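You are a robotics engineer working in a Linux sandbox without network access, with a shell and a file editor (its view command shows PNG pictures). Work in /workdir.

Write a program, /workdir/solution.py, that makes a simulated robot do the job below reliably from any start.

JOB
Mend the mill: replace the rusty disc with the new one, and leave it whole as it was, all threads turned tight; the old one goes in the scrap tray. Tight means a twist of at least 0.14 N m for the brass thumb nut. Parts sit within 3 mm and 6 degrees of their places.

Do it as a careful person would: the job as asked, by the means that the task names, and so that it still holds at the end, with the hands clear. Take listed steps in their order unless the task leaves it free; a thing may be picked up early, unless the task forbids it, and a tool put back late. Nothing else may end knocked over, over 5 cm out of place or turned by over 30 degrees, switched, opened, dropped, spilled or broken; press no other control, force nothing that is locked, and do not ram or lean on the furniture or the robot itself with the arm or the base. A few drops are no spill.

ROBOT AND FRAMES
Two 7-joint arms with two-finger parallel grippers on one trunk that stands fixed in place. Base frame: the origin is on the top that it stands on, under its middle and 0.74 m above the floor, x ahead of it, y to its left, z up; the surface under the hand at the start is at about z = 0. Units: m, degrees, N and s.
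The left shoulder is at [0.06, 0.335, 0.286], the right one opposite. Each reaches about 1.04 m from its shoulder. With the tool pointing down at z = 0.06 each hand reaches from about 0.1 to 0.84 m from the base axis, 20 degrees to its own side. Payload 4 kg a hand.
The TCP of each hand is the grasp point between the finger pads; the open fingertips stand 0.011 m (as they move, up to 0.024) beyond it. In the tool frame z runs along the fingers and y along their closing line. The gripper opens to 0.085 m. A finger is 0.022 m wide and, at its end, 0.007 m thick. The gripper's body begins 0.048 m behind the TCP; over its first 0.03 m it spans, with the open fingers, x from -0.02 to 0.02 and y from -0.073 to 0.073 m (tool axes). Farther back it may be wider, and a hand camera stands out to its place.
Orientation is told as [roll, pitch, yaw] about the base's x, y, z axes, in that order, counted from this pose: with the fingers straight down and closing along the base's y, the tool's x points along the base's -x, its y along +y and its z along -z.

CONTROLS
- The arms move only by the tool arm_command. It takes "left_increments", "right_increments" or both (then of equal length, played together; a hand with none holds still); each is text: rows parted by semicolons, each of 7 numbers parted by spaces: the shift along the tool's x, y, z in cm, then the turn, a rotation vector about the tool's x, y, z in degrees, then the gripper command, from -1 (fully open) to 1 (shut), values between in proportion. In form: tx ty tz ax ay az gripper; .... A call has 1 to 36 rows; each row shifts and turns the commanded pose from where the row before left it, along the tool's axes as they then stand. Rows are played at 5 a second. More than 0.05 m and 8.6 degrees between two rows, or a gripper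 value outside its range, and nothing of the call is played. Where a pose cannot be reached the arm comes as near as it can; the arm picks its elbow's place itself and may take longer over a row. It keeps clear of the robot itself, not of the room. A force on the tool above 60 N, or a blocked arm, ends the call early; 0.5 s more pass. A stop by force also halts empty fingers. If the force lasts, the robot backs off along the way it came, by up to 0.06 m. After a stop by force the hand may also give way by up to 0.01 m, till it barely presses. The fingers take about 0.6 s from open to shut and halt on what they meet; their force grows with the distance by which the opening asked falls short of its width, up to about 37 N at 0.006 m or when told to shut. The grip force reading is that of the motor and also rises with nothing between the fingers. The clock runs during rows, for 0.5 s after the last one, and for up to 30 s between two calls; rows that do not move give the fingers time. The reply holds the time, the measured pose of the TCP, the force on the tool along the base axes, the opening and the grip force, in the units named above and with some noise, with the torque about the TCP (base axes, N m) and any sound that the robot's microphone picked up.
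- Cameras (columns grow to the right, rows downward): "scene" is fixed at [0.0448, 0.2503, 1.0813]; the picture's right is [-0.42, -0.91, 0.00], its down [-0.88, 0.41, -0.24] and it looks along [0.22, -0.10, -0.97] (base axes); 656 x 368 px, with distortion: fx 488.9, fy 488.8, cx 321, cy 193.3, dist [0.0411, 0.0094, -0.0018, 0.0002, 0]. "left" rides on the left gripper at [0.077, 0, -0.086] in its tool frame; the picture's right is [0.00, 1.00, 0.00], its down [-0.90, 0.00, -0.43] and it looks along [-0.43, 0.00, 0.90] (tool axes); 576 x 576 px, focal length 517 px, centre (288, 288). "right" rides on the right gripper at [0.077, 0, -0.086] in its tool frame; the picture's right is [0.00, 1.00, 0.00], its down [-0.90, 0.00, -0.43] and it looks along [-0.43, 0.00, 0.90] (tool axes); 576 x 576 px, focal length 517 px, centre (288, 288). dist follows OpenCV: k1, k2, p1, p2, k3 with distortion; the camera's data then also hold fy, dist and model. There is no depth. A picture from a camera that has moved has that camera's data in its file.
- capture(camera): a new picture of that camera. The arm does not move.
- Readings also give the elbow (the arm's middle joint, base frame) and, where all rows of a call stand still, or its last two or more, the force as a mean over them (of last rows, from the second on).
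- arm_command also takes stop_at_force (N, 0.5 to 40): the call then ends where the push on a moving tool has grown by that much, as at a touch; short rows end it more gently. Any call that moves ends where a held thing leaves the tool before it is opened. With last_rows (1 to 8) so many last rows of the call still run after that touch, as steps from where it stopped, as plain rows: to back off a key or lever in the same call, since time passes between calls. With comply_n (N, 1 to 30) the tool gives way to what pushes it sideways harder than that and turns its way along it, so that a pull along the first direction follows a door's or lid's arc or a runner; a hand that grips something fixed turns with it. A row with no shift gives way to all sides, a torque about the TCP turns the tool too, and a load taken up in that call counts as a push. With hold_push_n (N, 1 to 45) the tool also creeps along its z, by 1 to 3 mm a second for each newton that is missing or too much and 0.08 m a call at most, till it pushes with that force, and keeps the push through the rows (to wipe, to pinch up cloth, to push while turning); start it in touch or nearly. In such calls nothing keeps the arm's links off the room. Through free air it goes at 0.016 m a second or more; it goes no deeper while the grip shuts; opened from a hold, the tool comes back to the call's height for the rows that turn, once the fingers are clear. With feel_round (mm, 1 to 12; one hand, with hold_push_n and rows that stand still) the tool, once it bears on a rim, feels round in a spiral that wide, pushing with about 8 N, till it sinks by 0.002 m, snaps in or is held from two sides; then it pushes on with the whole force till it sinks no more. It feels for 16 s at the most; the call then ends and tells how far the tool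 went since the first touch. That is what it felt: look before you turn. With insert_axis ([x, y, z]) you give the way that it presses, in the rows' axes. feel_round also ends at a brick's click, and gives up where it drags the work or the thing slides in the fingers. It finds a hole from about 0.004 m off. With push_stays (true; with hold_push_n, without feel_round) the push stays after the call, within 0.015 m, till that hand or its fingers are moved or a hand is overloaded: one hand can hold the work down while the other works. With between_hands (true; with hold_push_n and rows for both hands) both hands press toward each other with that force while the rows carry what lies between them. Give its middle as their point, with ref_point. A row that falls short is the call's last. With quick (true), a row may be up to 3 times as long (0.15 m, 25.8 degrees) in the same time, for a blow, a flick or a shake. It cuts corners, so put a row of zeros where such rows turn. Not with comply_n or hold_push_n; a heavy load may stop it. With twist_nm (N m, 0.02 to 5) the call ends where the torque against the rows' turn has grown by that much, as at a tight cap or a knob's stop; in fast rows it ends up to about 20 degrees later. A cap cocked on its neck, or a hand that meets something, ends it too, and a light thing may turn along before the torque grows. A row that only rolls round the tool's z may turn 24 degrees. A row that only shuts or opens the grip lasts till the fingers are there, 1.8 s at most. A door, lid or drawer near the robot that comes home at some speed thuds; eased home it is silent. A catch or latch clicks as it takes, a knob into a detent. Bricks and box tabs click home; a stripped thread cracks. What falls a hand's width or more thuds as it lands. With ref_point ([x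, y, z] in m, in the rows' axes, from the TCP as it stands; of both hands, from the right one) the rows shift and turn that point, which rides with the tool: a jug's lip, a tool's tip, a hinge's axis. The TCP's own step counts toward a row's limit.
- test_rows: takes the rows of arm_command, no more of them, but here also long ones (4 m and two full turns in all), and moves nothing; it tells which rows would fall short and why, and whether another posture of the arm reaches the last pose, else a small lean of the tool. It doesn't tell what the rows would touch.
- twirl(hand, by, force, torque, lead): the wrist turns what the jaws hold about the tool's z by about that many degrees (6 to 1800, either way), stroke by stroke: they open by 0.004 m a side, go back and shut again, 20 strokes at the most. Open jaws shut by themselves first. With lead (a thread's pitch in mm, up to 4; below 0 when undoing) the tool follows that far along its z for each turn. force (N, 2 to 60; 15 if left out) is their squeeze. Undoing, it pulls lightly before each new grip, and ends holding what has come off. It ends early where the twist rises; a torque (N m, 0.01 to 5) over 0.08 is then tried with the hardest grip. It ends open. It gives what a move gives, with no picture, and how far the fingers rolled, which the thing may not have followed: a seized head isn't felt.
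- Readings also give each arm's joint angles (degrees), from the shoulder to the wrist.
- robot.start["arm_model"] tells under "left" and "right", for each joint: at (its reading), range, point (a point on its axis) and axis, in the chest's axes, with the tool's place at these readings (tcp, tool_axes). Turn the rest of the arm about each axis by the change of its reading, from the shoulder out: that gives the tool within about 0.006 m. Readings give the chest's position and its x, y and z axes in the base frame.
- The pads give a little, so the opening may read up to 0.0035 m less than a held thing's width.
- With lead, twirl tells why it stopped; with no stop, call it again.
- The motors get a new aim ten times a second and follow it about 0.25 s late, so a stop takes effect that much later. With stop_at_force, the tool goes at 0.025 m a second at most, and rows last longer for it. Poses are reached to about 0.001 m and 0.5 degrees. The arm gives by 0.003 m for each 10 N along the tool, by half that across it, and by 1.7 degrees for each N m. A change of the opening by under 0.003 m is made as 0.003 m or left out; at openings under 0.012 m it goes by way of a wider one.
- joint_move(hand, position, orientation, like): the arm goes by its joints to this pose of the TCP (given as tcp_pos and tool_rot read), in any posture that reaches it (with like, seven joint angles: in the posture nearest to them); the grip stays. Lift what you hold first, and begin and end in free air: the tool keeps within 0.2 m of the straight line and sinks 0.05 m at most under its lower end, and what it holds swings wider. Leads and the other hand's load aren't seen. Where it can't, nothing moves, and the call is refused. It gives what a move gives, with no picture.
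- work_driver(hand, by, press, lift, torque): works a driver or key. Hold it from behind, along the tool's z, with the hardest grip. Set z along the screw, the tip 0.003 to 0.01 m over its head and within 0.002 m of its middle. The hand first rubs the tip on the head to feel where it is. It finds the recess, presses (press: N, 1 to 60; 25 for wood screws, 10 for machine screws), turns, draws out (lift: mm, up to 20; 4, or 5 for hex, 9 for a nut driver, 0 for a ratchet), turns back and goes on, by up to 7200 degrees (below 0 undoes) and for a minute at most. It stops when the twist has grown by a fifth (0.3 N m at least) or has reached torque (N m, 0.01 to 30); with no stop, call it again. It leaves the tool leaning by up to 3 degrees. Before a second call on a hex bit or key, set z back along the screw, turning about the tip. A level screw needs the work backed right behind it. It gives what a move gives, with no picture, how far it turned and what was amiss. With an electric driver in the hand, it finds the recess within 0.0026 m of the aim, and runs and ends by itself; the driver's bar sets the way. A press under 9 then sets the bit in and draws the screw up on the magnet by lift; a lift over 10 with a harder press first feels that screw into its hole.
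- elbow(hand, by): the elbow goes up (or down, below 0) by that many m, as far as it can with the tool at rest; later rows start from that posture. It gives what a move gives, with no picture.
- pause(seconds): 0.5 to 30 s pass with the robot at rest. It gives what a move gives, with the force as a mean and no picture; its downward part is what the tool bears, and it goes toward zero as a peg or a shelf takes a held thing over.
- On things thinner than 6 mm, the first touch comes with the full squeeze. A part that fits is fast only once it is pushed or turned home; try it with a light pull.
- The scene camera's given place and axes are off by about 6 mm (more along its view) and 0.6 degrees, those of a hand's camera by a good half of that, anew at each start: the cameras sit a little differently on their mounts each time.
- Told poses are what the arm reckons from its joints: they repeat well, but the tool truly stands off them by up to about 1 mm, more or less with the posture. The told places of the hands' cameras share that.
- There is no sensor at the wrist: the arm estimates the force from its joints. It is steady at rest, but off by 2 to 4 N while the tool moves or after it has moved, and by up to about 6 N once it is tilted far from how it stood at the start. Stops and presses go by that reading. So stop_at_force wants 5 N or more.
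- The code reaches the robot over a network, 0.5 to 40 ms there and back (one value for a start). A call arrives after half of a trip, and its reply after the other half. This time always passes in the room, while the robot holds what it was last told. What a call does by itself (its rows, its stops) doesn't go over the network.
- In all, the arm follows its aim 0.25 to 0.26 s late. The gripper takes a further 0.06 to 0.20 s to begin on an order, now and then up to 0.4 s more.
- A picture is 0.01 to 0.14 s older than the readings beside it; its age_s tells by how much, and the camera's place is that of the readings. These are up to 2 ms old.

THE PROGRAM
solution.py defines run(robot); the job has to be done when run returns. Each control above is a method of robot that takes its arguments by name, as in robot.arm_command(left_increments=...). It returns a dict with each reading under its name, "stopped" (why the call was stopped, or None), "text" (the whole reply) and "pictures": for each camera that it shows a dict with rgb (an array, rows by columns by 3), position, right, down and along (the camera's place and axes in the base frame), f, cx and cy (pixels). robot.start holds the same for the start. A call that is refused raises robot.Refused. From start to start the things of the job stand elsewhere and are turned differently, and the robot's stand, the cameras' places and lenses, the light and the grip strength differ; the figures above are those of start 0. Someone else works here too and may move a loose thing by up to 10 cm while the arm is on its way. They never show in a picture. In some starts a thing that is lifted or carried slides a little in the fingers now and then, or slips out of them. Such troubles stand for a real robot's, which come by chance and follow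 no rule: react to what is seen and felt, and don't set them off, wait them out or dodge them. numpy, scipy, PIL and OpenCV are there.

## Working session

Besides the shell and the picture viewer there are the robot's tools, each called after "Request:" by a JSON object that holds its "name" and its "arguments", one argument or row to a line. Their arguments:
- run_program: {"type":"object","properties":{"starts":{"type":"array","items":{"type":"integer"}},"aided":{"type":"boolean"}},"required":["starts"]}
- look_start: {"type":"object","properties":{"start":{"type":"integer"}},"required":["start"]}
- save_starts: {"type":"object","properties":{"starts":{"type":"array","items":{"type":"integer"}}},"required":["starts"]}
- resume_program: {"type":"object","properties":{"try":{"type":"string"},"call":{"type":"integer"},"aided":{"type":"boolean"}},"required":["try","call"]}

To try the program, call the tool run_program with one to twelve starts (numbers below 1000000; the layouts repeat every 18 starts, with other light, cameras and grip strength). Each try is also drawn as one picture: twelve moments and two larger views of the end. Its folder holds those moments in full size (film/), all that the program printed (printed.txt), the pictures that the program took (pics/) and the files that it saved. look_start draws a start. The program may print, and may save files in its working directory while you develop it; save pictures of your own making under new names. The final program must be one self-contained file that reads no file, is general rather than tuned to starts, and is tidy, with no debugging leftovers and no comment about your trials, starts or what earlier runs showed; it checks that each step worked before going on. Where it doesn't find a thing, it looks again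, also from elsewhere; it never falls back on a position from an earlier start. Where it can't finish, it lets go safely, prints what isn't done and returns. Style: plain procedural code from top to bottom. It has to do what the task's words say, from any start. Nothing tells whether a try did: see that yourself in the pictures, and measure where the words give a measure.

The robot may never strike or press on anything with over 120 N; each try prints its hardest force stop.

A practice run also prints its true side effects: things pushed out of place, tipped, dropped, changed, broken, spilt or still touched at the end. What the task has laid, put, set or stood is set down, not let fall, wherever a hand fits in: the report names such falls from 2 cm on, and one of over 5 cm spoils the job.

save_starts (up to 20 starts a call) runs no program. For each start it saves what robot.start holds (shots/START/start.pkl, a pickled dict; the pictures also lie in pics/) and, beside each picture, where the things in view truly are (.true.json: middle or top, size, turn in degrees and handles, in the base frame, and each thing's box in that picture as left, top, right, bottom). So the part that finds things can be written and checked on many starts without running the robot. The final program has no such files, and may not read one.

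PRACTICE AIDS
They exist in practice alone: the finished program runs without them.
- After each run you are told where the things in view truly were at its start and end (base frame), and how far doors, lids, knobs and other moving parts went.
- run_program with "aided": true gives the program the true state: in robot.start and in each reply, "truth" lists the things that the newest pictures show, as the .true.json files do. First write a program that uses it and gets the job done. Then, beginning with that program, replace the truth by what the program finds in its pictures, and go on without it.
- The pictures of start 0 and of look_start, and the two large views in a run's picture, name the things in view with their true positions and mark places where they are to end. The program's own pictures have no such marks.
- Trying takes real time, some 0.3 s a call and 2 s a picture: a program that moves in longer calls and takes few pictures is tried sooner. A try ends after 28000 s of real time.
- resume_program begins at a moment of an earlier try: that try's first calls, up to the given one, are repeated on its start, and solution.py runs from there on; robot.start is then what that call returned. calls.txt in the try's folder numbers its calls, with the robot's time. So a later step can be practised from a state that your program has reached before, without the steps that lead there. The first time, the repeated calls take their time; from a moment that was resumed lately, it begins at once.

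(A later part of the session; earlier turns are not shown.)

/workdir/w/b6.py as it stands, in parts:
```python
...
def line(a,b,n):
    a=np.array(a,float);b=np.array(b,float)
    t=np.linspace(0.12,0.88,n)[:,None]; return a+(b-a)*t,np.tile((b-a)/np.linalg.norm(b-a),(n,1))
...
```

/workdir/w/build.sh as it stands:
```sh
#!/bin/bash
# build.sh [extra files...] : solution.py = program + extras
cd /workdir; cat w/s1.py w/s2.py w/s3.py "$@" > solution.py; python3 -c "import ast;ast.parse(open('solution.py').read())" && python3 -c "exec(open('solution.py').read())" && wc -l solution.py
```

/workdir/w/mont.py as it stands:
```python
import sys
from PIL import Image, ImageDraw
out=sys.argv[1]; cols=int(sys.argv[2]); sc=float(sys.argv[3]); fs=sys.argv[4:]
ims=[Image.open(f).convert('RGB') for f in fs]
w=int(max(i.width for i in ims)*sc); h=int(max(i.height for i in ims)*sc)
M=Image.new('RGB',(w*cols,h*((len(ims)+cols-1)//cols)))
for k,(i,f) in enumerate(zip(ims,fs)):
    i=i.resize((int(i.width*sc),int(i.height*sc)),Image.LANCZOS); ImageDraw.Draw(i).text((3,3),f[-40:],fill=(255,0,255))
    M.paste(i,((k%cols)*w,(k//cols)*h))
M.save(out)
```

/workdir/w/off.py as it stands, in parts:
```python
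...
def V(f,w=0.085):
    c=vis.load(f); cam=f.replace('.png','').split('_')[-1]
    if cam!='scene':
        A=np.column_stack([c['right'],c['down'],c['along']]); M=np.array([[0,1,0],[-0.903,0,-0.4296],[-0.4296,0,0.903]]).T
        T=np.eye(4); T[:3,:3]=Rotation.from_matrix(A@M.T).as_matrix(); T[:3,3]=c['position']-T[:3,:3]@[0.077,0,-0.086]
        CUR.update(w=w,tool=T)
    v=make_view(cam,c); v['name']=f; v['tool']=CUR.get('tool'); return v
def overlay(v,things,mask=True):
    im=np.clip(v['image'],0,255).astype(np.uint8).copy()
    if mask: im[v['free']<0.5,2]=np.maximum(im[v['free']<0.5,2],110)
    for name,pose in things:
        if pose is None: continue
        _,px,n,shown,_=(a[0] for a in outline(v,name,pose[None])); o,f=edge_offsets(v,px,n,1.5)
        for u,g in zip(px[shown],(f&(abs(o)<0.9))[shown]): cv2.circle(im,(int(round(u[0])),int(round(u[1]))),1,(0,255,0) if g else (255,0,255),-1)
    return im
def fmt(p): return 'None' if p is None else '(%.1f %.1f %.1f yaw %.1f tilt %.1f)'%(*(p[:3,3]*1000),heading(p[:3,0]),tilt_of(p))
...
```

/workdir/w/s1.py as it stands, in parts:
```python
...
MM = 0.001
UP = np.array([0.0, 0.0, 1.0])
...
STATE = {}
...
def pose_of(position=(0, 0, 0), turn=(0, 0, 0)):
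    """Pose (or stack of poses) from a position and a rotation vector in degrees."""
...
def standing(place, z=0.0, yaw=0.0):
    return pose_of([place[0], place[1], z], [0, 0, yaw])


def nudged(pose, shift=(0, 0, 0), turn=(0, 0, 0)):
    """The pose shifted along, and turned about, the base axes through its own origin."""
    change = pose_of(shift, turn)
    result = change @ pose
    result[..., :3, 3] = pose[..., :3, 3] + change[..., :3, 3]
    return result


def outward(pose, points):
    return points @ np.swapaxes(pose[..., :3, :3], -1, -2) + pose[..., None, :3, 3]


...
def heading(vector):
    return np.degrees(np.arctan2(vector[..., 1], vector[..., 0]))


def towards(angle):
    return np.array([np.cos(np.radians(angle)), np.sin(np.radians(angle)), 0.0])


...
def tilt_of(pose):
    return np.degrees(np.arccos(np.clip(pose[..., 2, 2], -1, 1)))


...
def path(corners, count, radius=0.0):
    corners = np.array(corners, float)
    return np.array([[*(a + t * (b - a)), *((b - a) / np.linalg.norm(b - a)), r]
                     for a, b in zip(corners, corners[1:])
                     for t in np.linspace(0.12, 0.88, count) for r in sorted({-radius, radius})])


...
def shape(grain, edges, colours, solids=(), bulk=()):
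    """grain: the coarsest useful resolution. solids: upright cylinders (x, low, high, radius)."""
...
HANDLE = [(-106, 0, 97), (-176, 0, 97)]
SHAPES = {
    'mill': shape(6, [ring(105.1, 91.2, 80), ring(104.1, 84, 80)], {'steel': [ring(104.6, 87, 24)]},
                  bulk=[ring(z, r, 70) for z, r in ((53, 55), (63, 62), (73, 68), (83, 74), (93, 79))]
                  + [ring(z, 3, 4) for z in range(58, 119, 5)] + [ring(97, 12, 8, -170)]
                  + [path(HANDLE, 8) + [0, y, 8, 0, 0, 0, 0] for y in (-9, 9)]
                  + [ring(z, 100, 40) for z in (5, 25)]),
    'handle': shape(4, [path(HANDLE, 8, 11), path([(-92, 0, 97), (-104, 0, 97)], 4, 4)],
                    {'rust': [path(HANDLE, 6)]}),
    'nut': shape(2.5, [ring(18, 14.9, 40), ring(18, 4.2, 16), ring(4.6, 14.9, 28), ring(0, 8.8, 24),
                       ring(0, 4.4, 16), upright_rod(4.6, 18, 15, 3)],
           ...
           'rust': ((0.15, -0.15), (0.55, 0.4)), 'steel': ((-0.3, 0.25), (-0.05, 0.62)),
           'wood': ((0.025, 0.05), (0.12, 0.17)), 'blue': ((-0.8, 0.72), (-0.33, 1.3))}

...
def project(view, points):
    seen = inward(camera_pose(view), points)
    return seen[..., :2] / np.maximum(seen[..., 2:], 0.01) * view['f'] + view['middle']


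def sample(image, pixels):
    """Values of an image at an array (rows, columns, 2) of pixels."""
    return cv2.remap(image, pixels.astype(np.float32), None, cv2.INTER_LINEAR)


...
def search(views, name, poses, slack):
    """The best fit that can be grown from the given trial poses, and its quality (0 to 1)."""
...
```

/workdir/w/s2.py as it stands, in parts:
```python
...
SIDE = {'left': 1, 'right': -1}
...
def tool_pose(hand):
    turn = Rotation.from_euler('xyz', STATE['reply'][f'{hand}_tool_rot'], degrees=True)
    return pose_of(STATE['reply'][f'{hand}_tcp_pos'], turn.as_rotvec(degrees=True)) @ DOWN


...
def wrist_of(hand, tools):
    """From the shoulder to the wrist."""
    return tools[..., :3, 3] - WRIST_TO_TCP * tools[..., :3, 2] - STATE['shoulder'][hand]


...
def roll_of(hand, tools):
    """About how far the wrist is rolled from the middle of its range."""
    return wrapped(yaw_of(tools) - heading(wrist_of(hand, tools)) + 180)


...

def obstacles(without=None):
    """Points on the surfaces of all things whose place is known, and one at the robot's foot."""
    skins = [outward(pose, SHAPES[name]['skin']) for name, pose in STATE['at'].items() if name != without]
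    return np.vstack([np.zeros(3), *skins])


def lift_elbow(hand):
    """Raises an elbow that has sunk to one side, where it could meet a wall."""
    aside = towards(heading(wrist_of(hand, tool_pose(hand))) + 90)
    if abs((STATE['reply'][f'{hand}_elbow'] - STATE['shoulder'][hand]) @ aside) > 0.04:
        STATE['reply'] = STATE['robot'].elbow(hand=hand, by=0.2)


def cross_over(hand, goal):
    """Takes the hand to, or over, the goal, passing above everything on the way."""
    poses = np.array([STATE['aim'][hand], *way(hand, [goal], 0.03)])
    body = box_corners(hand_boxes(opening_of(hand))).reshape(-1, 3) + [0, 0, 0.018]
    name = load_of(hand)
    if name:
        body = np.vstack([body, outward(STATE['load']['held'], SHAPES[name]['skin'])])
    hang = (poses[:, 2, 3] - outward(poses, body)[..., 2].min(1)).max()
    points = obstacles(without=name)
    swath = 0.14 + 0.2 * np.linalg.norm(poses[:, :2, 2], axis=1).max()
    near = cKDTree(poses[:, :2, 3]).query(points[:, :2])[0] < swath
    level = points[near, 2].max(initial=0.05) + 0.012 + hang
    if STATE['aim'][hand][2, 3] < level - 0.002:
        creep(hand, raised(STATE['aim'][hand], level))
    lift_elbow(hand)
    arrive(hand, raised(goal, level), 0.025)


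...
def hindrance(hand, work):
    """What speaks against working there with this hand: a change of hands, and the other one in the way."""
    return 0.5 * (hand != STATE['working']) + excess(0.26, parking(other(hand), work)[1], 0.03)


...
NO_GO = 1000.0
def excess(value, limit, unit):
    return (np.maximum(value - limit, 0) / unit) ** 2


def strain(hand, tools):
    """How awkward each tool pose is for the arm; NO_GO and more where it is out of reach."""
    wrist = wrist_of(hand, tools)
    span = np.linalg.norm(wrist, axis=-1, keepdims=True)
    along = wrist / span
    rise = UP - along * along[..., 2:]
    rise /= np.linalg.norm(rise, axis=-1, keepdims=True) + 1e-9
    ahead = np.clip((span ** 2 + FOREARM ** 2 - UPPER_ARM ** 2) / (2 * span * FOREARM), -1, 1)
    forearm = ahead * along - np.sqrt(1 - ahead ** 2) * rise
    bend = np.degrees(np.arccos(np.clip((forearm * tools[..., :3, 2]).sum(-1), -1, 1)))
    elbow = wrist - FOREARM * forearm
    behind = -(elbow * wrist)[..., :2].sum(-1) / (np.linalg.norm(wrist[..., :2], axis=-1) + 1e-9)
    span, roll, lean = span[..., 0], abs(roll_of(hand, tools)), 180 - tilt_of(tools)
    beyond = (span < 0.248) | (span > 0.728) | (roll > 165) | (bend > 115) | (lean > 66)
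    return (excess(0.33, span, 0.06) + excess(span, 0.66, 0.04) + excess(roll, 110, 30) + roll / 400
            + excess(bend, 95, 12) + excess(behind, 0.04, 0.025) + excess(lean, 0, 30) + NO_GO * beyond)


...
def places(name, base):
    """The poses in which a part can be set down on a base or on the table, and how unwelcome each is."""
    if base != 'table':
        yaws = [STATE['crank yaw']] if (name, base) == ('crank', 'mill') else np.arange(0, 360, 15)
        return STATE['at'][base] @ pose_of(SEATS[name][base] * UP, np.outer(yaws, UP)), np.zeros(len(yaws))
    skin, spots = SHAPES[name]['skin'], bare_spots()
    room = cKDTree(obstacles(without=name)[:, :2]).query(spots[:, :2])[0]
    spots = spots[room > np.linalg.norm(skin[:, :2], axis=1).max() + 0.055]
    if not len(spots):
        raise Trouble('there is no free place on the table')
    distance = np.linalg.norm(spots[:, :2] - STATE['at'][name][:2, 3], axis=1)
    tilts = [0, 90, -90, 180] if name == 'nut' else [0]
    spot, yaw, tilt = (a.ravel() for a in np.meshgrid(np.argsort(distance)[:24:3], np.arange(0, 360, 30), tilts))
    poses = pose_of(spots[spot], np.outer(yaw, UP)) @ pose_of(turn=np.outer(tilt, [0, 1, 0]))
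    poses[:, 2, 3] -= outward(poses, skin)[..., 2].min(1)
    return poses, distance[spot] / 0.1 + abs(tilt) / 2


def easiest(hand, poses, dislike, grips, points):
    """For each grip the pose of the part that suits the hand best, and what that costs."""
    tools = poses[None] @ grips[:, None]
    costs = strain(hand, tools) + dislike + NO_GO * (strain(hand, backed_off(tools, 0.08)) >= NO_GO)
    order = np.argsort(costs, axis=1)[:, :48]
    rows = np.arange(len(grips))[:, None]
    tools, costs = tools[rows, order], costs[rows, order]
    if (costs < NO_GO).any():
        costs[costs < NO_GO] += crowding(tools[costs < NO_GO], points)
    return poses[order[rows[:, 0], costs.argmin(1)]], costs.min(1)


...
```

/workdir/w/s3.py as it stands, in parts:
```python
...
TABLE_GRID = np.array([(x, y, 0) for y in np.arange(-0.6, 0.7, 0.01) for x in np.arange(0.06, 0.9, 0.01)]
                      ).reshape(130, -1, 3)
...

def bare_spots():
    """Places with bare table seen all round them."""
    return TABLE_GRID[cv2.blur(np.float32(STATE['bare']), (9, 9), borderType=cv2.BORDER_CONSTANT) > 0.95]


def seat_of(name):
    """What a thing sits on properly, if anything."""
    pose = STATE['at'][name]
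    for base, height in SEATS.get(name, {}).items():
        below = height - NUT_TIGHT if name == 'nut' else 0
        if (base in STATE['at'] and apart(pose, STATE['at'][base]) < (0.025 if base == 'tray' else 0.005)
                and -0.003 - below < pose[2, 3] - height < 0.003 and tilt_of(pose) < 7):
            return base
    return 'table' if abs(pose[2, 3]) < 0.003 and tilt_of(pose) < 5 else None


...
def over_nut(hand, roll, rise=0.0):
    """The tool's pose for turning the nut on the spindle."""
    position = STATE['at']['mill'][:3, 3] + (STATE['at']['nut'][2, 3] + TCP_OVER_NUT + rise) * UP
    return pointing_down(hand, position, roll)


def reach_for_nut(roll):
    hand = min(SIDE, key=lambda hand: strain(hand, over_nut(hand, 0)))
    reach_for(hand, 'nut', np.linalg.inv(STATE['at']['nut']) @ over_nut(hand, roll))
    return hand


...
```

View /workdir/w/o.png

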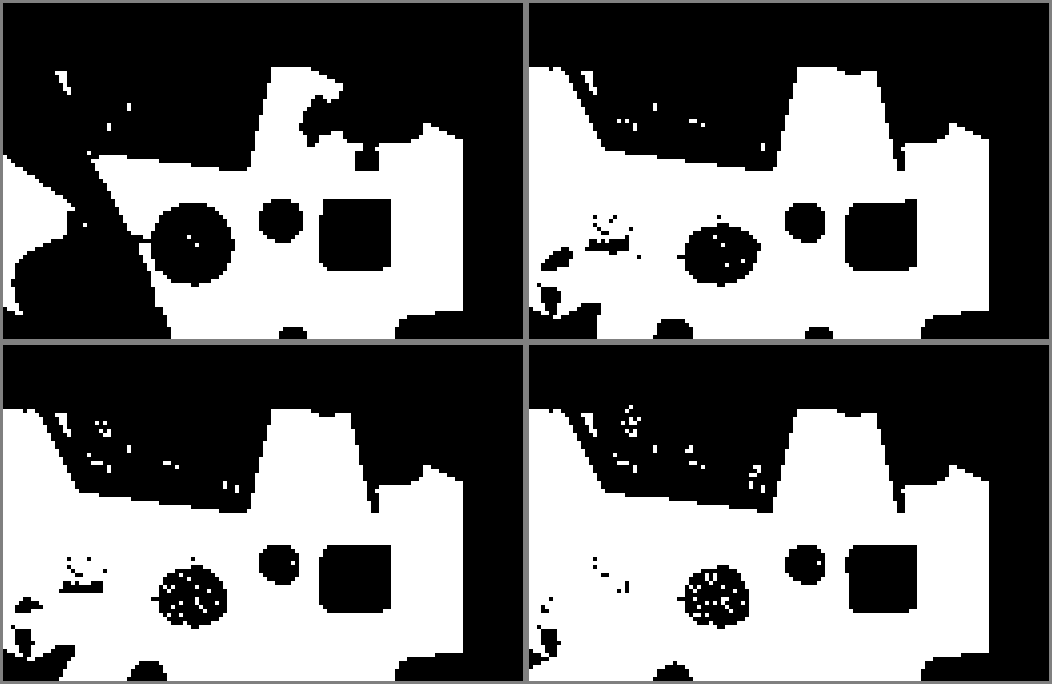

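```bash
cd /workdir; python3 - <<'EOF'
s=open('w/s2.py').read()
old=s[s.index("def obstacles("):s.index("def cross_over(")]
new='''def obstacles(without=None):
    """Points on the surfaces of all things whose place is known, and one at the robot's foot."""
    skins = [outward(pose, SHAPES[name]['skin']) for name, pose in STATE['at'].items() if name != without]
    return np.vstack([np.zeros(3), *skins])


def lift_elbow(hand):
    """Raises an elbow that has sunk outward, where it could meet a wall."""
    out = towards(heading(wrist_of(hand, tool_pose(hand))) + 90 * SIDE[hand])
    for _ in range(5):
        if (STATE['reply'][f'{hand}_elbow'] - STATE['shoulder'][hand]) @ out > 0.045:
            STATE['reply'] = STATE['robot'].elbow(hand=hand, by=0.2)


'''
s=s.replace(old,new)
s=s.replace('''    span, roll, lean = span[..., 0], abs(roll_of(hand, tools)), 180 - tilt_of(tools)
    beyond = (span < 0.248) | (span > 0.728) | (roll > 165) | (bend > 115) | (lean > 66)
    return (excess(0.33, span, 0.06) + excess(span, 0.66, 0.04) + excess(roll, 110, 30) + roll / 400
            + excess(bend, 95, 12) + excess(behind, 0.04, 0.025) + excess(lean, 0, 30) + NO_GO * beyond)
''','''    tips = outward(tools, np.array([[0, 0, 0], [0.105, 0, -0.1], [0, 0, -0.2]]))
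    posts = np.min([np.linalg.norm((tips - post)[..., :2], axis=-1).min(-1)
                    for post in (np.zeros(3), *STATE['shoulder'].values())], axis=0)
    span, roll, lean = span[..., 0], abs(roll_of(hand, tools)), 180 - tilt_of(tools)
    beyond = (span < 0.248) | (span > 0.728) | (roll > 165) | (bend > 115) | (lean > 66) | (posts < 0.09)
    return (excess(0.3, span, 0.045) + excess(span, 0.66, 0.04) + excess(roll, 110, 30) + roll / 400
            + excess(bend, 95, 12) + excess(behind, 0.04, 0.025) + excess(0.17, posts, 0.03)
            + excess(lean, 0, 30) + NO_GO * beyond)
''')
old=s[s.index("    skin, spots = SHAPES[name]['skin'], bare_spots()"):s.index("def easiest(")]
new='''    skin = SHAPES[name]['skin']
    spots, room = bare_spots(name)
    room -= np.linalg.norm(skin[:, :2], axis=1).max()
    dislike = (np.linalg.norm((spots - STATE['at'][name][:3, 3])[:, :2], axis=1) / 0.15
               + excess(0.09, room, 0.02) + NO_GO * (room < 0.025))
    tilts = [0, 90, -90, 180] if name == 'nut' else [0]
    spot, yaw, tilt = (a.ravel() for a in np.meshgrid(np.argsort(dislike)[:16], np.arange(0, 360, 30), tilts))
    poses = pose_of(spots[spot], np.outer(yaw, UP)) @ pose_of(turn=np.outer(tilt, [0, 1, 0]))
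    poses[:, 2, 3] -= outward(poses, skin)[..., 2].min(1)
    return poses, dislike[spot] + abs(tilt) / 2


'''
s=s.replace(old,new)
open('w/s2.py','w').write(s)

s=open('w/s3.py').read()
old=s[s.index("def bare_spots("):s.index("def seat_of(")]
new='''def bare_spots(name):
    """Places on the table, and how much bare table there is round each of them for this part."""
    bare = cv2.medianBlur(np.pad(np.uint8(STATE['bare']), 2), 3)
    room = 0.01 * cv2.distanceTransform(bare, cv2.DIST_L2, 5)[2:-2:4, 2:-2:4].ravel()
    spots = TABLE_GRID[::4, ::4].reshape(-1, 3)
    return spots, np.minimum(room, cKDTree(obstacles(without=name)[:, :2]).query(spots[:, :2])[0])


'''
s=s.replace(old,new)
s=s.replace('''    hand = min(SIDE, key=lambda hand: strain(hand, over_nut(hand, 0)))
''','''    hand = min(SIDE, key=lambda hand: strain(hand, over_nut(hand, 0)) + hindrance(hand, STATE['at']['nut'][:3, 3]))
''')
open('w/s3.py','w').write(s)
EOF
w/build.sh w/dbg.py
```

```text
1293 solution.py
```

Request:
{"name": "run_program", "arguments": {
  "starts": [0],
  "aided": true
}}

```text
start 0: the program ran to its end; ended at 130 s after 63 calls; force stops 0; side effects: none; picture: runs/017_start0/film.png
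truly, at the start (base frame, m): food mill bowl middle [0.274, 0.275, 0.059], turned -95.0 degrees; new disc middle [0.348, 0.004, 0.025], turned 13.0 degrees; mill crank middle [0.264, 0.218, 0.098], turned -95.0 degrees; brass thumb nut middle [0.265, 0.231, 0.116], turned -95.0 degrees; rusty disc middle [0.265, 0.231, 0.075], turned -95.0 degrees; scrap tray top [0.31, -0.18, 0.004], turned -90.0 degrees; crank rest middle [0.32, 0.495, 0.03], turned -90.0 degrees; leaflet middle [0.596, 0.288, 0.133], turned -98.0 degrees; scrap tray middle [0.31, -0.18, 0.011], turned -90.0 degrees
truly, at the end (base frame, m): food mill bowl middle [0.274, 0.275, 0.059], turned -95.0 degrees; new disc middle [0.348, 0.004, 0.025], turned 13.0 degrees; mill crank middle [0.264, 0.218, 0.098], turned -95.0 degrees; brass thumb nut middle [0.265, 0.231, 0.116], turned -95.0 degrees; rusty disc middle [0.265, 0.231, 0.075], turned -95.0 degrees; scrap tray top [0.31, -0.18, 0.004], turned -90.0 degrees; crank rest middle [0.32, 0.495, 0.03], turned -90.0 degrees; scrap tray middle [0.31, -0.18, 0.011], turned -90.0 degrees
  [52] arm_c r 7  [250.9, 199.0, 206.7] [9.4, -3.5, 0.3] F [1.7, -0.6, 0.7] w 0.0851 q [64, 32, -9, 82, 6, 55, 105] e [163, -130, 640] 
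 105.4         [53] picture right
 109.2         [54] arm_c r 16  [263.4, 233.5, 210.5] [0.2, 0.1, -109.4] F [1.2, -0.2, -0.4] w 0.0851 q [78, 44, 17, 59, -12, 78, 7] e [127, -42, 586] 
 109.2         [55] picture right
 112.8         [56] arm_c r 15  [263.7, 233.7, 210.0] [-0.2, 0.1, 140.7] F [1.8, -0.3, 0.6] w 0.0851 q [88, 47, 41, 59, -29, 81, -91] e [78, -17, 566] 
 112.8         [57] picture right
 112.8         - calibrate [[view view view view view view] arr(11200, 4, 4)] = True [ 1.01 -0.65 -6.52] [0.38 0.12 0.06] 3.3s
 112.8         - find [[view view view view view view] mill [0.263 0.234 0.   ] 0.15] = [(264.2 230.6 0.0 y0.0 t0.0) 0.977] TRUE c(274 275 59) y-95.0 t0 z[0.0, 0.118] 1.7s
 112.8         handle [(264.2 230.6 0.0 y-95.2 t0.0) 0] TRUE c(274 275 59) y-95.0 t0 z[0.0, 0.118]
 112.8         handle [None 0] TRUE c(274 275 59) y-95.0 t0 z[0.0, 0.118]
 112.8         handle [(264.2 230.6 0.0 y-97.5 t0.0) 0.233] TRUE c(274 275 59) y-95.0 t0 z[0.0, 0.118]
 112.8         handle [(264.2 230.6 0.0 y-91.9 t0.0) 0.1] TRUE c(274 275 59) y-95.0 t0 z[0.0, 0.118]
 112.8         handle [None 0] TRUE c(274 275 59) y-95.0 t0 z[0.0, 0.118]
 112.8         handle [None 0] TRUE c(274 275 59) y-95.0 t0 z[0.0, 0.118]
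 112.8       < examine_mill  = False  5.7s
 112.8     < examine  = False  5.7s
 122.9     [58] arm_c r 20  [549.9, -99.5, 360.4] [0.0, 0.0, 95.6] F [1.4, -0.3, 0.1] w 0.0851 q [47, 38, 54, 52, -30, 100, -91] e [243, -141, 614] 
 122.9     [59] picture right
 126.5     [60] arm_c r 15  [550.1, -100.3, 360.4] [0.1, -0.1, -154.4] F [2.7, 1.7, -0.3] w 0.0851 q [39, 34, 31, 52, -17, 97, 11] e [250, -184, 632] 
 126.5     [61] picture right
 130.1     [62] arm_c r 15  [549.7, -100.0, 360.2] [0.2, -0.1, -44.6] F [2.3, 0.3, -0.5] w 0.0851 q [28, 32, 7, 52, -3, 95, 112] e [263, -226, 640] 
 130.1     [63] picture right
 130.1     > glimpse [[view view view] mill] 
 130.1       - find [[view] mill [0.5 0.05] 0.6] = [(561.5 111.5 0.0 y0.0 t0.0) 0.163] TRUE c(274 275 59) y-95.0 t0 z[0.0, 0.118] 
 130.1       - find [[view] mill [0.5 0.05] 0.6] = [(283.5 -457.1 0.0 y0.0 t0.0) 0.229] TRUE c(274 275 59) y-95.0 t0 z[0.0, 0.118] 
 130.1       - find [[view] mill [0.5 0.05] 0.6] = [(778.9 -302.4 0.0 y0.0 t0.0) 0.0688] TRUE c(274 275 59) y-95.0 t0 z[0.0, 0.118] 
 130.1     < glimpse  = False  1.6s
Not finished: the mill was not found.
```

```bash
cd /workdir; grep -E "handle|calib|examine_mill" runs/017_start0/printed.txt | cut -c1-200; ls runs/017_start0/pics/*.png | tr '\n' ' '; cd runs/017_start0/pics; python3 /workdir/w/mont.py /workdir/w/o.png 3 0.7 $(ls *_left.png | sed -n 5,10p)
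```

```text
  20.9       > examine_mill [left] 
  40.3         - calibrate [[view view view view view view] arr(11200, 4, 4)] = True [ 1.36  1.69 -3.16] [-0.16 -0.13 -0.25] 3.2s
  40.3         handle [(264.9 230.5 0.0 y-91.9 t0.0) 0.2] TRUE c(274 275 59) y-95.0 t0 z[0.0, 0.118]
  40.3         handle [(264.9 230.5 0.0 y-95.6 t0.0) 0] TRUE c(274 275 59) y-95.0 t0 z[0.0, 0.118]
  40.3         handle [None 0] TRUE c(274 275 59) y-95.0 t0 z[0.0, 0.118]
  40.3         handle [None 0] TRUE c(274 275 59) y-95.0 t0 z[0.0, 0.118]
  40.3         handle [(264.9 230.5 0.0 y-95.5 t0.0) 0.3] TRUE c(274 275 59) y-95.0 t0 z[0.0, 0.118]
  40.3         handle [(264.9 230.5 0.0 y-93.2 t0.0) 0] TRUE c(274 275 59) y-95.0 t0 z[0.0, 0.118]
  40.3       < examine_mill  = False  5.7s
  56.6       > examine_mill [left] 
  67.3         handle [None 0] TRUE c(274 275 59) y-95.0 t0 z[0.0, 0.118]
  67.3         handle [(264.8 230.5 0.0 y-95.7 t0.0) 0] TRUE c(274 275 59) y-95.0 t0 z[0.0, 0.118]
  67.3         handle [(264.8 230.5 0.0 y-95.5 t0.0) 0] TRUE c(274 275 59) y-95.0 t0 z[0.0, 0.118]
  67.3       < examine_mill  = False  
  85.6       > examine_mill [right] 
 112.8         - calibrate [[view view view view view view] arr(11200, 4, 4)] = True [ 1.01 -0.65 -6.52] [0.38 0.12 0.06] 3.3s
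 112.8         handle [(264.2 230.6 0.0 y-95.2 t0.0) 0] TRUE c(274 275 59) y-95.0 t0 z[0.0, 0.118]
 112.8         handle [None 0] TRUE c(274 275 59) y-95.0 t0 z[0.0, 0.118]
 112.8         handle [(264.2 230.6 0.0 y-97.5 t0.0) 0.233] TRUE c(274 275 59) y-95.0 t0 z[0.0, 0.118]
 112.8         handle [(264.2 230.6 0.0 y-91.9 t0.0) 0.1] TRUE c(274 275 59) y-95.0 t0 z[0.0, 0.118]
 112.8         handle [None 0] TRUE c(274 275 59) y-95.0 t0 z[0.0, 0.118]
 112.8         handle [None 0] TRUE c(274 275 59) y-95.0 t0 z[0.0, 0.118]
 112.8       < examine_mill  = False  5.7s
runs/017_start0/pics/000_left.png runs/017_start0/pics/000_right.png runs/017_start0/pics/000_scene.png runs/017_start0/pics/001_scene.png runs/017_start0/pics/007_left.png runs/017_start0/pics/009_left.png runs/017_start0/pics/012_left.png runs/017_start0/pics/014_left.png runs/017_start0/pics/017_left.png runs/017_start0/pics/019_left.png runs/017_start0/pics/022_left.png runs/017_start0/pics/024_left.png runs/017_start0/pics/027_left.png runs/017_start0/pics/028_scene.png runs/017_start0/pics/030_left.png runs/017_start0/pics/033_left.png runs/017_start0/pics/035_left.png runs/017_start0/pics/038_left.png runs/017_start0/pics/040_left.png runs/017_start0/pics/043_left.png runs/017_start0/pics/048_right.png runs/017_start0/pics/051_right.png runs/017_start0/pics/053_right.png runs/017_start0/pics/059_right.png runs/017_start0/pics/061_right.png runs/017_start0/pics/064_right.png runs/017_start0/pics/067_right.png runs/017_start0/pics/070_right.png runs/017_start0/pics/072_right.png runs/017_start0/pics/075_right.png runs/017_start0/pics/077_right.png runs/017_start0/pics/080_right.png 
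```

View /workdir/w/o.png

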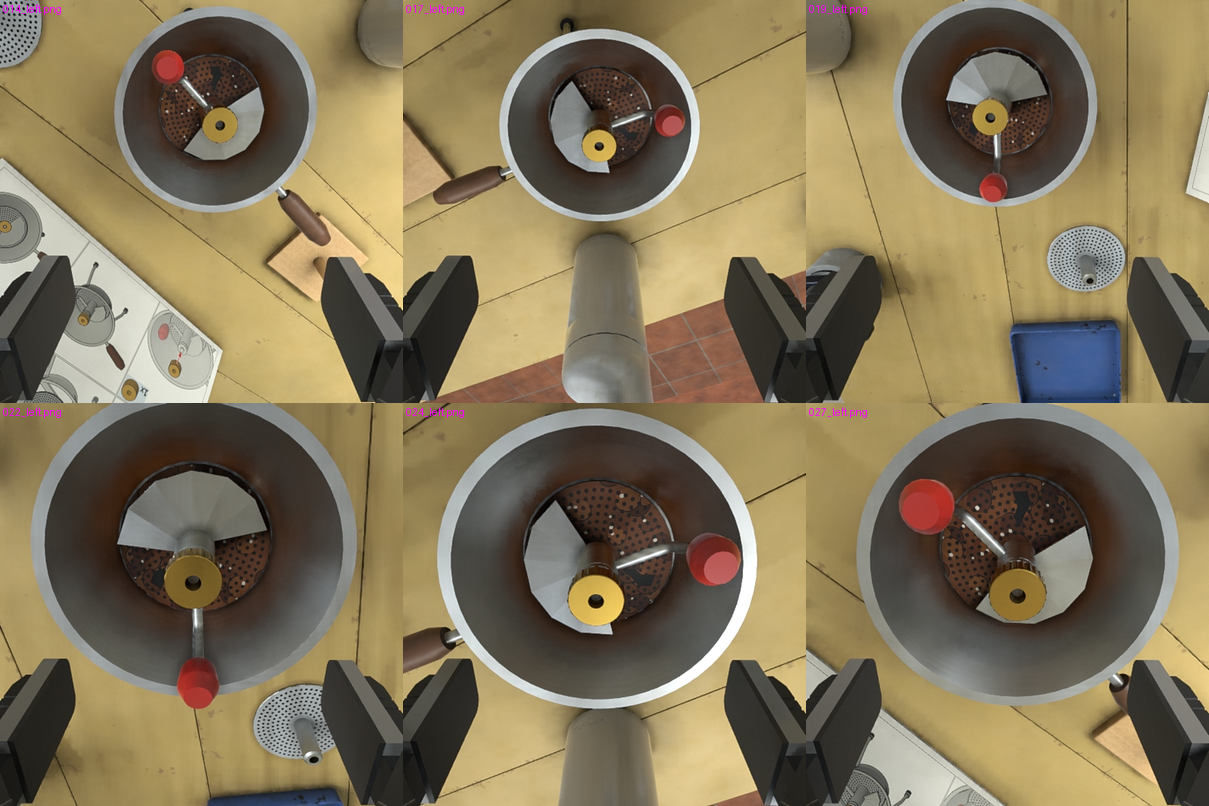

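```bash
cd /workdir; cat > w/t6.py <<'EOF'
exec(open('/workdir/w/off.py').read())
STATE['mount']['left']=pose_of([0.00136,0.0017,-0.0032],[-0.15,-0.15,-0.1])
mill=standing([0.2649,0.2305],0,-95.5)
ims=[]
for n in ('014_left','017_left','024_left','007_left','009_left'):
    v=V(f'/workdir/runs/017_start0/pics/{n}.png')
    # rectified strip in the plane z = 97
    xs,ys=np.meshgrid(np.arange(-190,-80,0.25),np.arange(-25,25,0.25))
    P=outward(mill,np.dstack([xs,ys,0*xs+97])*MM)
    im=sample(v['image'],project(v,P)).clip(0,255).astype(np.uint8)
    for x in range(-190,-80,10): cv2.line(im,(int((x+190)*4),0),(int((x+190)*4),8),(255,255,255))
    for y in (-11,0,11): cv2.line(im,(0,int((y+25)*4)),(12,int((y+25)*4)),(255,255,255))
    ims.append(im)
    pts=outward(mill,SHAPES['handle']['colours']['rust'])[None]
    print(n,np.round(sample(v['tint'],project(v,pts))[0],2).tolist(),STATE['table tint'])
    ims.append(cv2.resize(overlay(v,[('handle',mill)]),(576,576))[250:450,0:440] if n!='014_left' else overlay(v,[('handle',mill)])[200:400,136:576])
cv2.imwrite('/workdir/w/o.png',np.vstack([np.hstack(ims[k:k+2]) for k in range(0,10,2)])[...,::-1])
EOF
python3 w/t6.py
```

```text
014_left [[0.09000000357627869, 0.27000001072883606], [0.10000000149011612, 0.25999999046325684], [0.10000000149011612, 0.27000001072883606], [0.10999999940395355, 0.25], [0.11999999731779099, 0.23999999463558197], [0.12999999523162842, 0.25]] {'left': array([ 0.12701702, -0.43361044], dtype=float32)}
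017_left [[0.1599999964237213, 0.17000000178813934], [0.14000000059604645, 0.20000000298023224], [0.14000000059604645, 0.20000000298023224], [0.15000000596046448, 0.18000000715255737], [0.14000000059604645, 0.1899999976158142], [0.12999999523162842, 0.20000000298023224]] {'left': array([ 0.12125015, -0.40358305], dtype=float32)}
024_left [[0.15000000596046448, 0.1599999964237213], [0.15000000596046448, 0.18000000715255737], [0.15000000596046448, 0.18000000715255737], [0.0, 0.0], [0.0, 0.0], [0.0, 0.0]] {'left': array([ 0.12029934, -0.3996718 ], dtype=float32)}
007_left [[0.17000000178813934, 0.18000000715255737], [0.17000000178813934, 0.18000000715255737], [0.15000000596046448, 0.2199999988079071], [0.14000000059604645, 0.2199999988079071], [0.14000000059604645, 0.2199999988079071], [0.0, 0.0]] {'left': array([ 0.13066673, -0.4467764 ], dtype=float32)}
009_left [[0.1599999964237213, 0.1599999964237213], [0.15000000596046448, 0.17000000178813934], [0.15000000596046448, 0.18000000715255737], [0.15000000596046448, 0.18000000715255737], [0.15000000596046448, 0.1899999976158142], [0.14000000059604645, 0.18000000715255737]] {'left': array([ 0.12293816, -0.41463423], dtype=float32)}
```

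View /workdir/w/o.png

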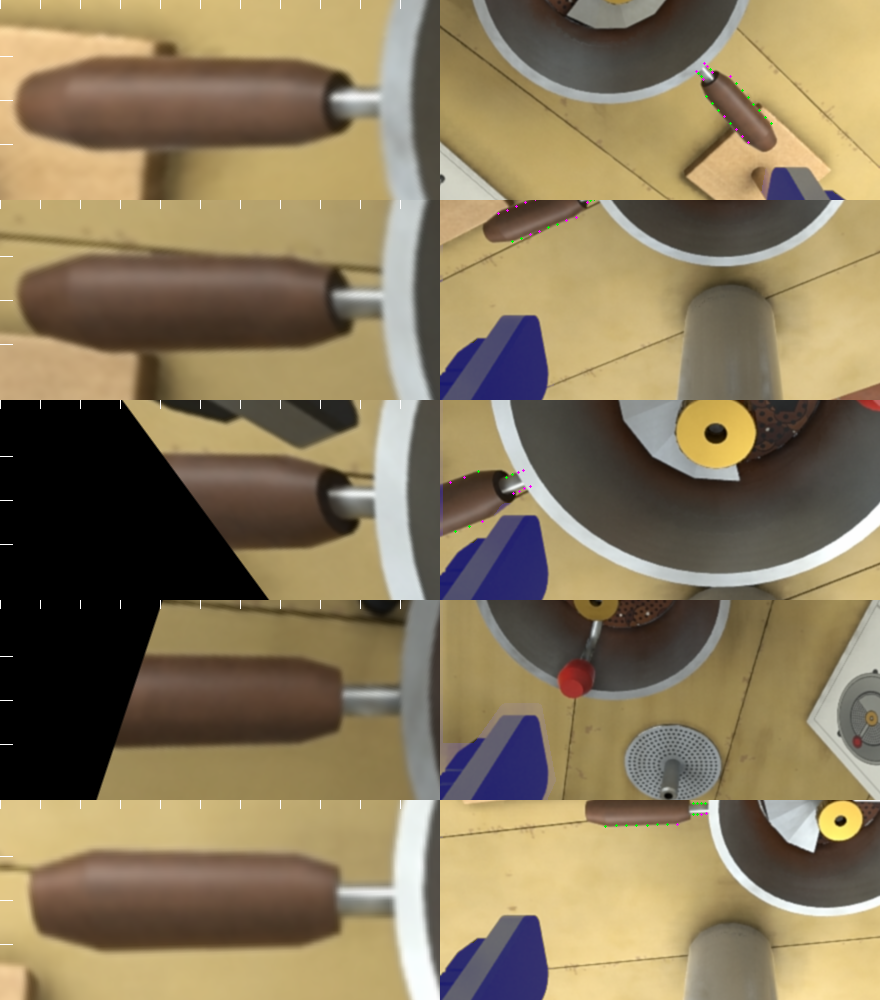

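```bash
cd /workdir; python3 - <<'EOF'
s=open('w/s1.py').read()
s=s.replace('''    'handle': shape(4, [path(HANDLE, 8, 11), path([(-92, 0, 97), (-104, 0, 97)], 4, 4)],
                    {'rust': [path(HANDLE, 6)]}),
''','''    'handle': shape(4, [path([(-x, 0, 97), (-x - 12, 0, 97)], 4, r)
                        for x, r in ((93, 3.6), (117, 10.6), (129, 11), (141, 11.3), (153, 11.7))],
                    {'brown': [path(HANDLE, 6)]}),
''')
s=s.replace('''           'wood': ((0.025, 0.05), (0.12, 0.17)), 'blue': ((-0.8, 0.72), (-0.33, 1.3))}''','''           'wood': ((0.025, 0.05), (0.12, 0.17)), 'blue': ((-0.8, 0.72), (-0.33, 1.3)),
           'brown': ((0.03, 0.08), (0.35, 0.42))}''')
open('w/s1.py','w').write(s)
EOF
cat > w/t7.py <<'EOF'
exec(open('/workdir/w/off.py').read())
STATE['mount']['left']=pose_of([0.00136,0.0017,-0.0032],[-0.15,-0.15,-0.1])
STATE['mount']['right']=pose_of([0.001,-0.00065,-0.0065],[0.38,0.12,0.06])
mill=standing([0.2649,0.2305],0,0)
for f in sorted(glob.glob('/workdir/runs/017_start0/pics/*t.png'))[2:]:
    v=V(f)
    p,q=search([v],'handle',nudged(mill,turn=np.outer(np.arange(0,360,2),UP)),[0,0,0,0,0,5])
    print(f[-14:],fmt(p),'%.2f'%q)
EOF
python3 w/t7.py
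```

```text
s/007_left.png (264.9 230.5 0.0 yaw -95.5 tilt 0.0) 0.91
s/009_left.png (264.9 230.5 0.0 yaw -95.6 tilt 0.0) 1.00
s/012_left.png (264.9 230.5 0.0 yaw -95.4 tilt 0.0) 0.88
s/014_left.png (264.9 230.5 0.0 yaw -95.7 tilt 0.0) 0.82
s/017_left.png (264.9 230.5 0.0 yaw -95.8 tilt 0.0) 0.78
s/019_left.png None 0.00
s/022_left.png None 0.00
s/024_left.png (264.9 230.5 0.0 yaw -95.7 tilt 0.0) 0.37
s/027_left.png (264.9 230.5 0.0 yaw -93.5 tilt 0.0) 0.00
s/030_left.png (264.9 230.5 0.0 yaw -95.4 tilt 0.0) 0.85
s/033_left.png (264.9 230.5 0.0 yaw -95.6 tilt 0.0) 0.97
s/035_left.png (264.9 230.5 0.0 yaw -95.5 tilt 0.0) 0.91
s/038_left.png None 0.00
s/040_left.png (264.9 230.5 0.0 yaw -95.8 tilt 0.0) 0.75
s/043_left.png (264.9 230.5 0.0 yaw -95.6 tilt 0.0) 0.82
/048_right.png None 0.00
/051_right.png None 0.00
/053_right.png None 0.00
/059_right.png (264.9 230.5 0.0 yaw -95.0 tilt 0.0) 0.80
/061_right.png None 0.00
/064_right.png (264.9 230.5 0.0 yaw -94.9 tilt 0.0) 0.82
/067_right.png (264.9 230.5 0.0 yaw -94.9 tilt 0.0) 0.33
/070_right.png None 0.00
/072_right.png (264.9 230.5 0.0 yaw -95.2 tilt 0.0) 0.00
/075_right.png None 0.00
/077_right.png None 0.00
/080_right.png None 0.00
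```

```bash
cd /workdir; w/build.sh w/dbg.py
```

```text
1295 solution.py
```

Request:
{"name": "run_program", "arguments": {
  "starts": [0,1,4],
  "aided": true
}}

```text
start 0: the program ran to its end; ended at 370 s after 177 calls; force stops 0; side effects: none; picture: runs/018_start0/film.png
truly, at the start (base frame, m): food mill bowl middle [0.274, 0.275, 0.059], turned -95.0 degrees; new disc middle [0.348, 0.004, 0.025], turned 13.0 degrees; mill crank middle [0.264, 0.218, 0.098], turned -95.0 degrees; brass thumb nut middle [0.265, 0.231, 0.116], turned -95.0 degrees; rusty disc middle [0.265, 0.231, 0.075], turned -95.0 degrees; scrap tray top [0.31, -0.18, 0.004], turned -90.0 degrees; crank rest middle [0.32, 0.495, 0.03], turned -90.0 degrees; leaflet middle [0.596, 0.288, 0.133], turned -98.0 degrees; scrap tray middle [0.31, -0.18, 0.011], turned -90.0 degrees
truly, at the end (base frame, m): food mill bowl middle [0.274, 0.275, 0.059], turned -96.0 degrees; new disc middle [0.348, 0.004, 0.025], turned 13.0 degrees; mill crank middle [0.309, 0.488, 0.058], turned -150.0 degrees; brass thumb nut middle [0.182, 0.04, 0.009], turned 111.0 degrees; rusty disc middle [0.264, 0.232, 0.075], turned -96.0 degrees; scrap tray top [0.31, -0.18, 0.004], turned -90.0 degrees; crank rest middle [0.32, 0.495, 0.03], turned -90.0 degrees
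[167, -111, 629] 
 361.1     [169] arm_c r 14 {'stop_at_force': 10} [249.3, 188.7, 471.9] [4.7, -1.8, -0.6] F [1.1, -0.3, -0.7] w 0.042 q [66, 37, -14, 22, 10, 115, 106] e [167, -97, 619] ['right hand out of reach, approached as far as the arm can: row 5 (row 5: the arm would meet the other arm; sho']
 361.1   > locate [mill] 
 361.1     > examine [mill] 
 361.1       > examine_mill [right] 
 362.2         [170] arm_c r 1  [250.2, 188.1, 471.9] [4.7, -1.8, -0.7] F [1.2, -0.4, 0.2] w 0.0851 q [66, 37, -14, 22, 10, 115, 106] e [166, -97, 620] 
 362.9         [171] arm_c r 9  [250.3, 189.6, 458.8] [4.7, -1.8, -0.7] F [2.9, 0.0, 0.0] w 0.0851 q [65, 36, -15, 28, 10, 111, 106] e [167, -107, 626] ['right hand out of reach, approached as far as the arm can: row 1 (row 1: the arm would meet the other arm; sho']
 362.9   > recover [old disc the right hand was held up on its way] 
Trying again: the right hand was held up on its way.
 364.1     [172] arm_c r 1  [250.3, 189.8, 458.3] [4.7, -1.8, -0.7] F [2.8, 0.0, -0.5] w 0.0423 q [65, 36, -15, 28, 10, 111, 106] e [167, -107, 626] 
 365.4     [173] arm_c r 14 {'stop_at_force': 10} [249.6, 188.6, 471.7] [4.7, -1.8, -0.7] F [1.9, 0.0, -1.2] w 0.0423 q [66, 37, -14, 22, 10, 115, 106] e [167, -96, 618] ['right hand out of reach, approached as far as the arm can: row 4 (row 4: the arm would meet the other arm; sho']
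 365.4   > locate [mill] 
 365.4     > examine [mill] 
 365.4       > examine_mill [right] 
 367.0         [174] arm_c r 1  [249.7, 188.7, 472.4] [4.6, -1.8, -0.7] F [1.5, -0.2, -0.5] w 0.0851 q [66, 37, -14, 21, 11, 115, 106] e [166, -95, 619] 
 367.8         [175] arm_c r 9  [250.1, 189.2, 461.9] [4.7, -1.8, -0.7] F [1.6, 0.4, -0.4] w 0.0851 q [65, 36, -15, 26, 10, 112, 106] e [166, -105, 624] ['right hand out of reach, approached as far as the arm can: row 1 (row 1: the arm would meet the other arm; sho']
 367.8   > recover [old disc the right hand was held up on its way] 
Trying again: the right hand was held up on its way.
 368.9     [176] arm_c r 1  [249.9, 189.7, 461.1] [4.7, -1.8, -0.7] F [1.7, -0.5, -1.3] w 0.0416 q [65, 36, -15, 26, 10, 112, 106] e [166, -105, 624] 
 370.2     [177] arm_c r 14 {'stop_at_force': 10} [249.4, 188.7, 471.4] [4.6, -1.8, -0.7] F [1.7, 1.0, 0.7] w 0.0416 q [66, 37, -14, 22, 11, 115, 106] e [167, -96, 619] ['right hand out of reach, approached as far as the arm can: row 4 (row 4: the arm would meet the other arm; sho']
Not finished: the old disc could not be put on the tray.

start 1: the program ran to its end; ended at 634 s after 283 calls; force stops 0; side effects: none; picture: runs/018_start1/film.png
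truly, at the start (base frame, m): food mill bowl middle [0.317, 0.185, 0.059], turned -71.0 degrees; new disc middle [0.4, -0.06, 0.025], turned 152.0 degrees; mill crank middle [0.332, 0.129, 0.098], turned -71.0 degrees; brass thumb nut middle [0.327, 0.141, 0.116], turned -71.0 degrees; rusty disc middle [0.327, 0.141, 0.075], turned -71.0 degrees; scrap tray top [0.36, -0.23, 0.004], turned -90.0 degrees; scrap tray middle [0.36, -0.23, 0.011], turned -90.0 degrees; leaflet middle [0.613, 0.285, 0.133], turned -81.0 degrees
truly, at the end (base frame, m): food mill bowl middle [0.318, 0.186, 0.059], turned -70.0 degrees; new disc middle [0.4, -0.06, 0.025], turned 152.0 degrees; mill crank middle [0.36, 0.436, 0.057], turned -135.0 degrees; brass thumb nut middle [0.221, -0.04, 0.009], turned 169.0 degrees; rusty disc middle [0.328, 0.143, 0.075], turned -70.0 degrees; leaflet middle [0.613, 0.285, 0.133], turned -81.0 degrees; crank rest middle [0.37, 0.445, 0.03], turned -90.0 degrees
602.2         [270] arm_c l 4  [328.3, 142.5, 340.1] [0.0, 0.1, -105.8] F [-0.6, -2.2, 0.5] w 0.0851 q [97, 43, 118, 99, -37, 102, -53] e [38, 37, 587] 
 602.2         [271] picture left
 605.8         [272] arm_c l 15  [328.4, 142.2, 339.9] [0.0, -0.1, 144.1] F [0.7, -0.8, 0.1] w 0.0851 q [113, 13, 96, 99, -13, 82, 20] e [29, 229, 692] 
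 605.8         [273] picture left
 609.4         [274] arm_c l 15  [328.6, 142.3, 340.5] [-0.2, 0.1, 33.9] F [-0.5, -0.6, 0.0] w 0.0851 q [100, 2, 69, 99, -2, 79, 115] e [64, 305, 706] 
 609.4         [275] picture left
 609.4         - find [[view view view] mill [0.328 0.142 0.   ] 0.15] = [(328.3 142.0 0.0 y0.0 t0.0) 0.985] TRUE c(318 186 59) y-70.0 t0 z[0.0, 0.118] 
 609.4         handle [(328.3 142.0 0.0 y-70.0 t0.0) 0.3] TRUE c(318 186 59) y-70.0 t0 z[0.0, 0.118]
 609.4         handle [(328.3 142.0 0.0 y-70.3 t0.0) 0.9] TRUE c(318 186 59) y-70.0 t0 z[0.0, 0.118]
 609.4         handle [(328.3 142.0 0.0 y-70.1 t0.0) 0.875] TRUE c(318 186 59) y-70.0 t0 z[0.0, 0.118]
 609.4       < examine_mill  = True  
 609.4     < examine  = True  
 609.4   > locate [tray] 
 609.4   > locate [old disc] 
 609.4     > examine [old disc] 
 612.6       [276] arm_c l 6  [328.3, 143.3, 217.6] [-0.1, 0.1, 34.0] F [0.7, -1.6, -0.5] w 0.0851 q [90, 15, 68, 116, -16, 59, 132] e [69, 214, 689] 
 612.6       [277] picture left
 616.2       [278] arm_c l 15  [328.0, 143.4, 217.7] [-0.2, 0.1, 144.2] F [0.9, 0.6, -0.3] w 0.0851 q [98, 37, 98, 116, -38, 74, 50] e [33, 69, 616] 
 616.2       [279] picture left
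 619.8       [280] arm_c l 15  [329.2, 142.8, 217.8] [0.2, 0.2, -106.0] F [0.5, -0.3, 0.3] w 0.0851 q [89, 61, 118, 116, -51, 99, -36] e [78, -43, 481] 
 619.8       [281] picture left
 619.8       - find [[view view view] old disc [0.328 0.143 0.058] 0.15] = [(328.3 143.1 53.4 y-8.7 t178.3) 0.709] TRUE c(328 143 75) y-70.0 t0 z[0.05, 0.1] 9.6s
 619.8     < examine  = True  9.7s
 619.8   > pick_up [old disc tray] 
 619.8     > plan_move [old disc tray] 
 619.8   > recover [old disc the fingers cannot get at the old disc] 
Trying again: the fingers cannot get at the old disc.
 630.5     [282] arm_c l 1  [328.9, 142.6, 217.5] [0.2, 0.1, -106.0] F [0.1, -1.1, 1.1] w 0.042 q [89, 61, 118, 116, -51, 99, -36] e [78, -43, 481] 
 633.6     [283] arm_c l 13 {'stop_at_force': 10} [328.2, 142.9, 278.2] [0.2, 0.1, -106.1] F [0.1, -0.5, -0.2] w 0.042 q [94, 51, 118, 108, -44, 98, -45] e [51, -2, 543] 
Not finished: the old disc could not be put on the tray.

start 4: the program ran to its end; ended at 363 s after 176 calls; force stops 0; side effects: fm rusty is still touched; picture: runs/018_start4/film.png
truly, at the start (base frame, m): food mill bowl middle [0.451, 0.016, 0.059], turned -8.0 degrees; new disc middle [0.703, -0.008, 0.025], turned 106.0 degrees; mill crank middle [0.508, 0.004, 0.098], turned -8.0 degrees; brass thumb nut middle [0.495, 0.005, 0.116], turned -8.0 degrees; rusty disc middle [0.495, 0.005, 0.075], turned -8.0 degrees; scrap tray top [0.88, 0.01, 0.004], turned 0.0 degrees; leaflet middle [0.597, 0.307, 0.133], turned 5.0 degrees; crank rest middle [0.205, 0.02, 0.03], turned 0.0 degrees
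truly, at the end (base frame, m): food mill bowl middle [0.452, 0.015, 0.059], turned -8.0 degrees; new disc middle [0.703, -0.008, 0.025], turned 106.0 degrees; mill crank middle [0.208, 0.031, 0.058], turned 75.0 degrees; brass thumb nut middle [0.379, -0.161, 0.009], turned -130.0 degrees; rusty disc middle [0.826, 0.022, 0.167], turned 69.0 degrees; scrap tray top [0.88, 0.01, 0.004], turned 0.0 degrees; scrap tray middle [0.88, 0.01, 0.011], turned 0.0 degrees; leaflet middle [0.597, 0.307, 0.133], turned 5.0 degrees
> locate [mill] 
 358.3   > locate [tray] 
 358.3   > set_down [tray] 
 359.2     [168] arm_c l 2  [824.1, 32.7, 190.4] [20.5, 4.2, -122.5] F [-0.8, -0.2, -1.9] w 0.0172 q [23, 74, 108, 2, -108, 85, -78] e [438, 182, 396] 
 359.2     [169] picture left
 359.2     - measure_load [view old disc] = None (823.9 5.6 149.3 y-135.8 t38.6) held(-25.9 -0.3 41.9 y178.7 t142.4) q 0.90 TRUE c(826 21 170) y77.0 t39 z[0.114, 0.225] 
 360.0     [170] arm_c l 15  [824.0, 33.1, 189.7] [20.1, 5.4, -124.7] F [-0.3, 0.1, -0.6] w 0.0172 q [23, 74, 109, 1, -108, 85, -76] e [439, 182, 396] ['left hand out of reach, approached as far as the arm can: row 1 (row 1: joint 4 at its end (1 is at the should']
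 360.0   > recover [old disc the left hand was held up on its way] 
Trying again: the left hand was held up on its way.
 360.0   > locate [mill] 
 360.0   > locate [tray] 
 360.0   > set_down [tray] 
 360.9     [171] arm_c l 2  [823.9, 33.1, 189.2] [20.1, 5.4, -124.7] F [-0.3, 0.0, -0.6] w 0.0172 q [23, 74, 109, 1, -108, 85, -76] e [438, 182, 395] 
 360.9     [172] picture left
 360.9     - measure_load [view old disc] = None (822.7 6.7 147.8 y-137.7 t37.4) held(-26.2 -0.2 41.5 y178.8 t142.4) q 0.88 TRUE c(825 22 168) y74.0 t37 z[0.113, 0.223] 
 361.6     [173] arm_c l 14  [824.2, 32.9, 189.5] [19.8, 6.8, -127.4] F [-1.2, 0.8, -0.1] w 0.0172 q [24, 74, 110, 2, -108, 85, -72] e [437, 176, 393] ['left hand out of reach, approached as far as the arm can: row 1 (row 1: joint 4 at its end (1 is at the should']
 361.6   > recover [old disc the left hand was held up on its way] 
Trying again: the left hand was held up on its way.
 361.6   > locate [mill] 
 361.6   > locate [tray] 
 361.6   > set_down [tray] 
 362.6     [174] arm_c l 2  [823.9, 32.6, 188.9] [19.7, 6.8, -127.4] F [-1.3, 0.7, -0.4] w 0.0172 q [24, 74, 109, 2, -108, 85, -72] e [437, 176, 393] 
 362.6     [175] picture left
 362.6     - measure_load [view old disc] = None (821.8 7.1 147.0 y-139.9 t36.0) held(-26.3 -0.1 41.4 y178.7 t142.4) q 0.88 TRUE c(825 22 168) y72.0 t36 z[0.113, 0.222] 
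 363.3     [176] arm_c l 14  [825.0, 32.4, 188.9] [19.5, 7.9, -129.5] F [-2.3, 0.5, -0.8] w 0.0172 q [23, 74, 109, 2, -108, 85, -70] e [436, 177, 394] ['left hand out of reach, approached as far as the arm can: row 1 (row 1: joint 4 at its end (1 is at the should']
 363.3   > recover [old disc the left hand was held up on its way] 
Trying again: the left hand was held up on its way.
Not finished: the old disc could not be put on the tray.
```

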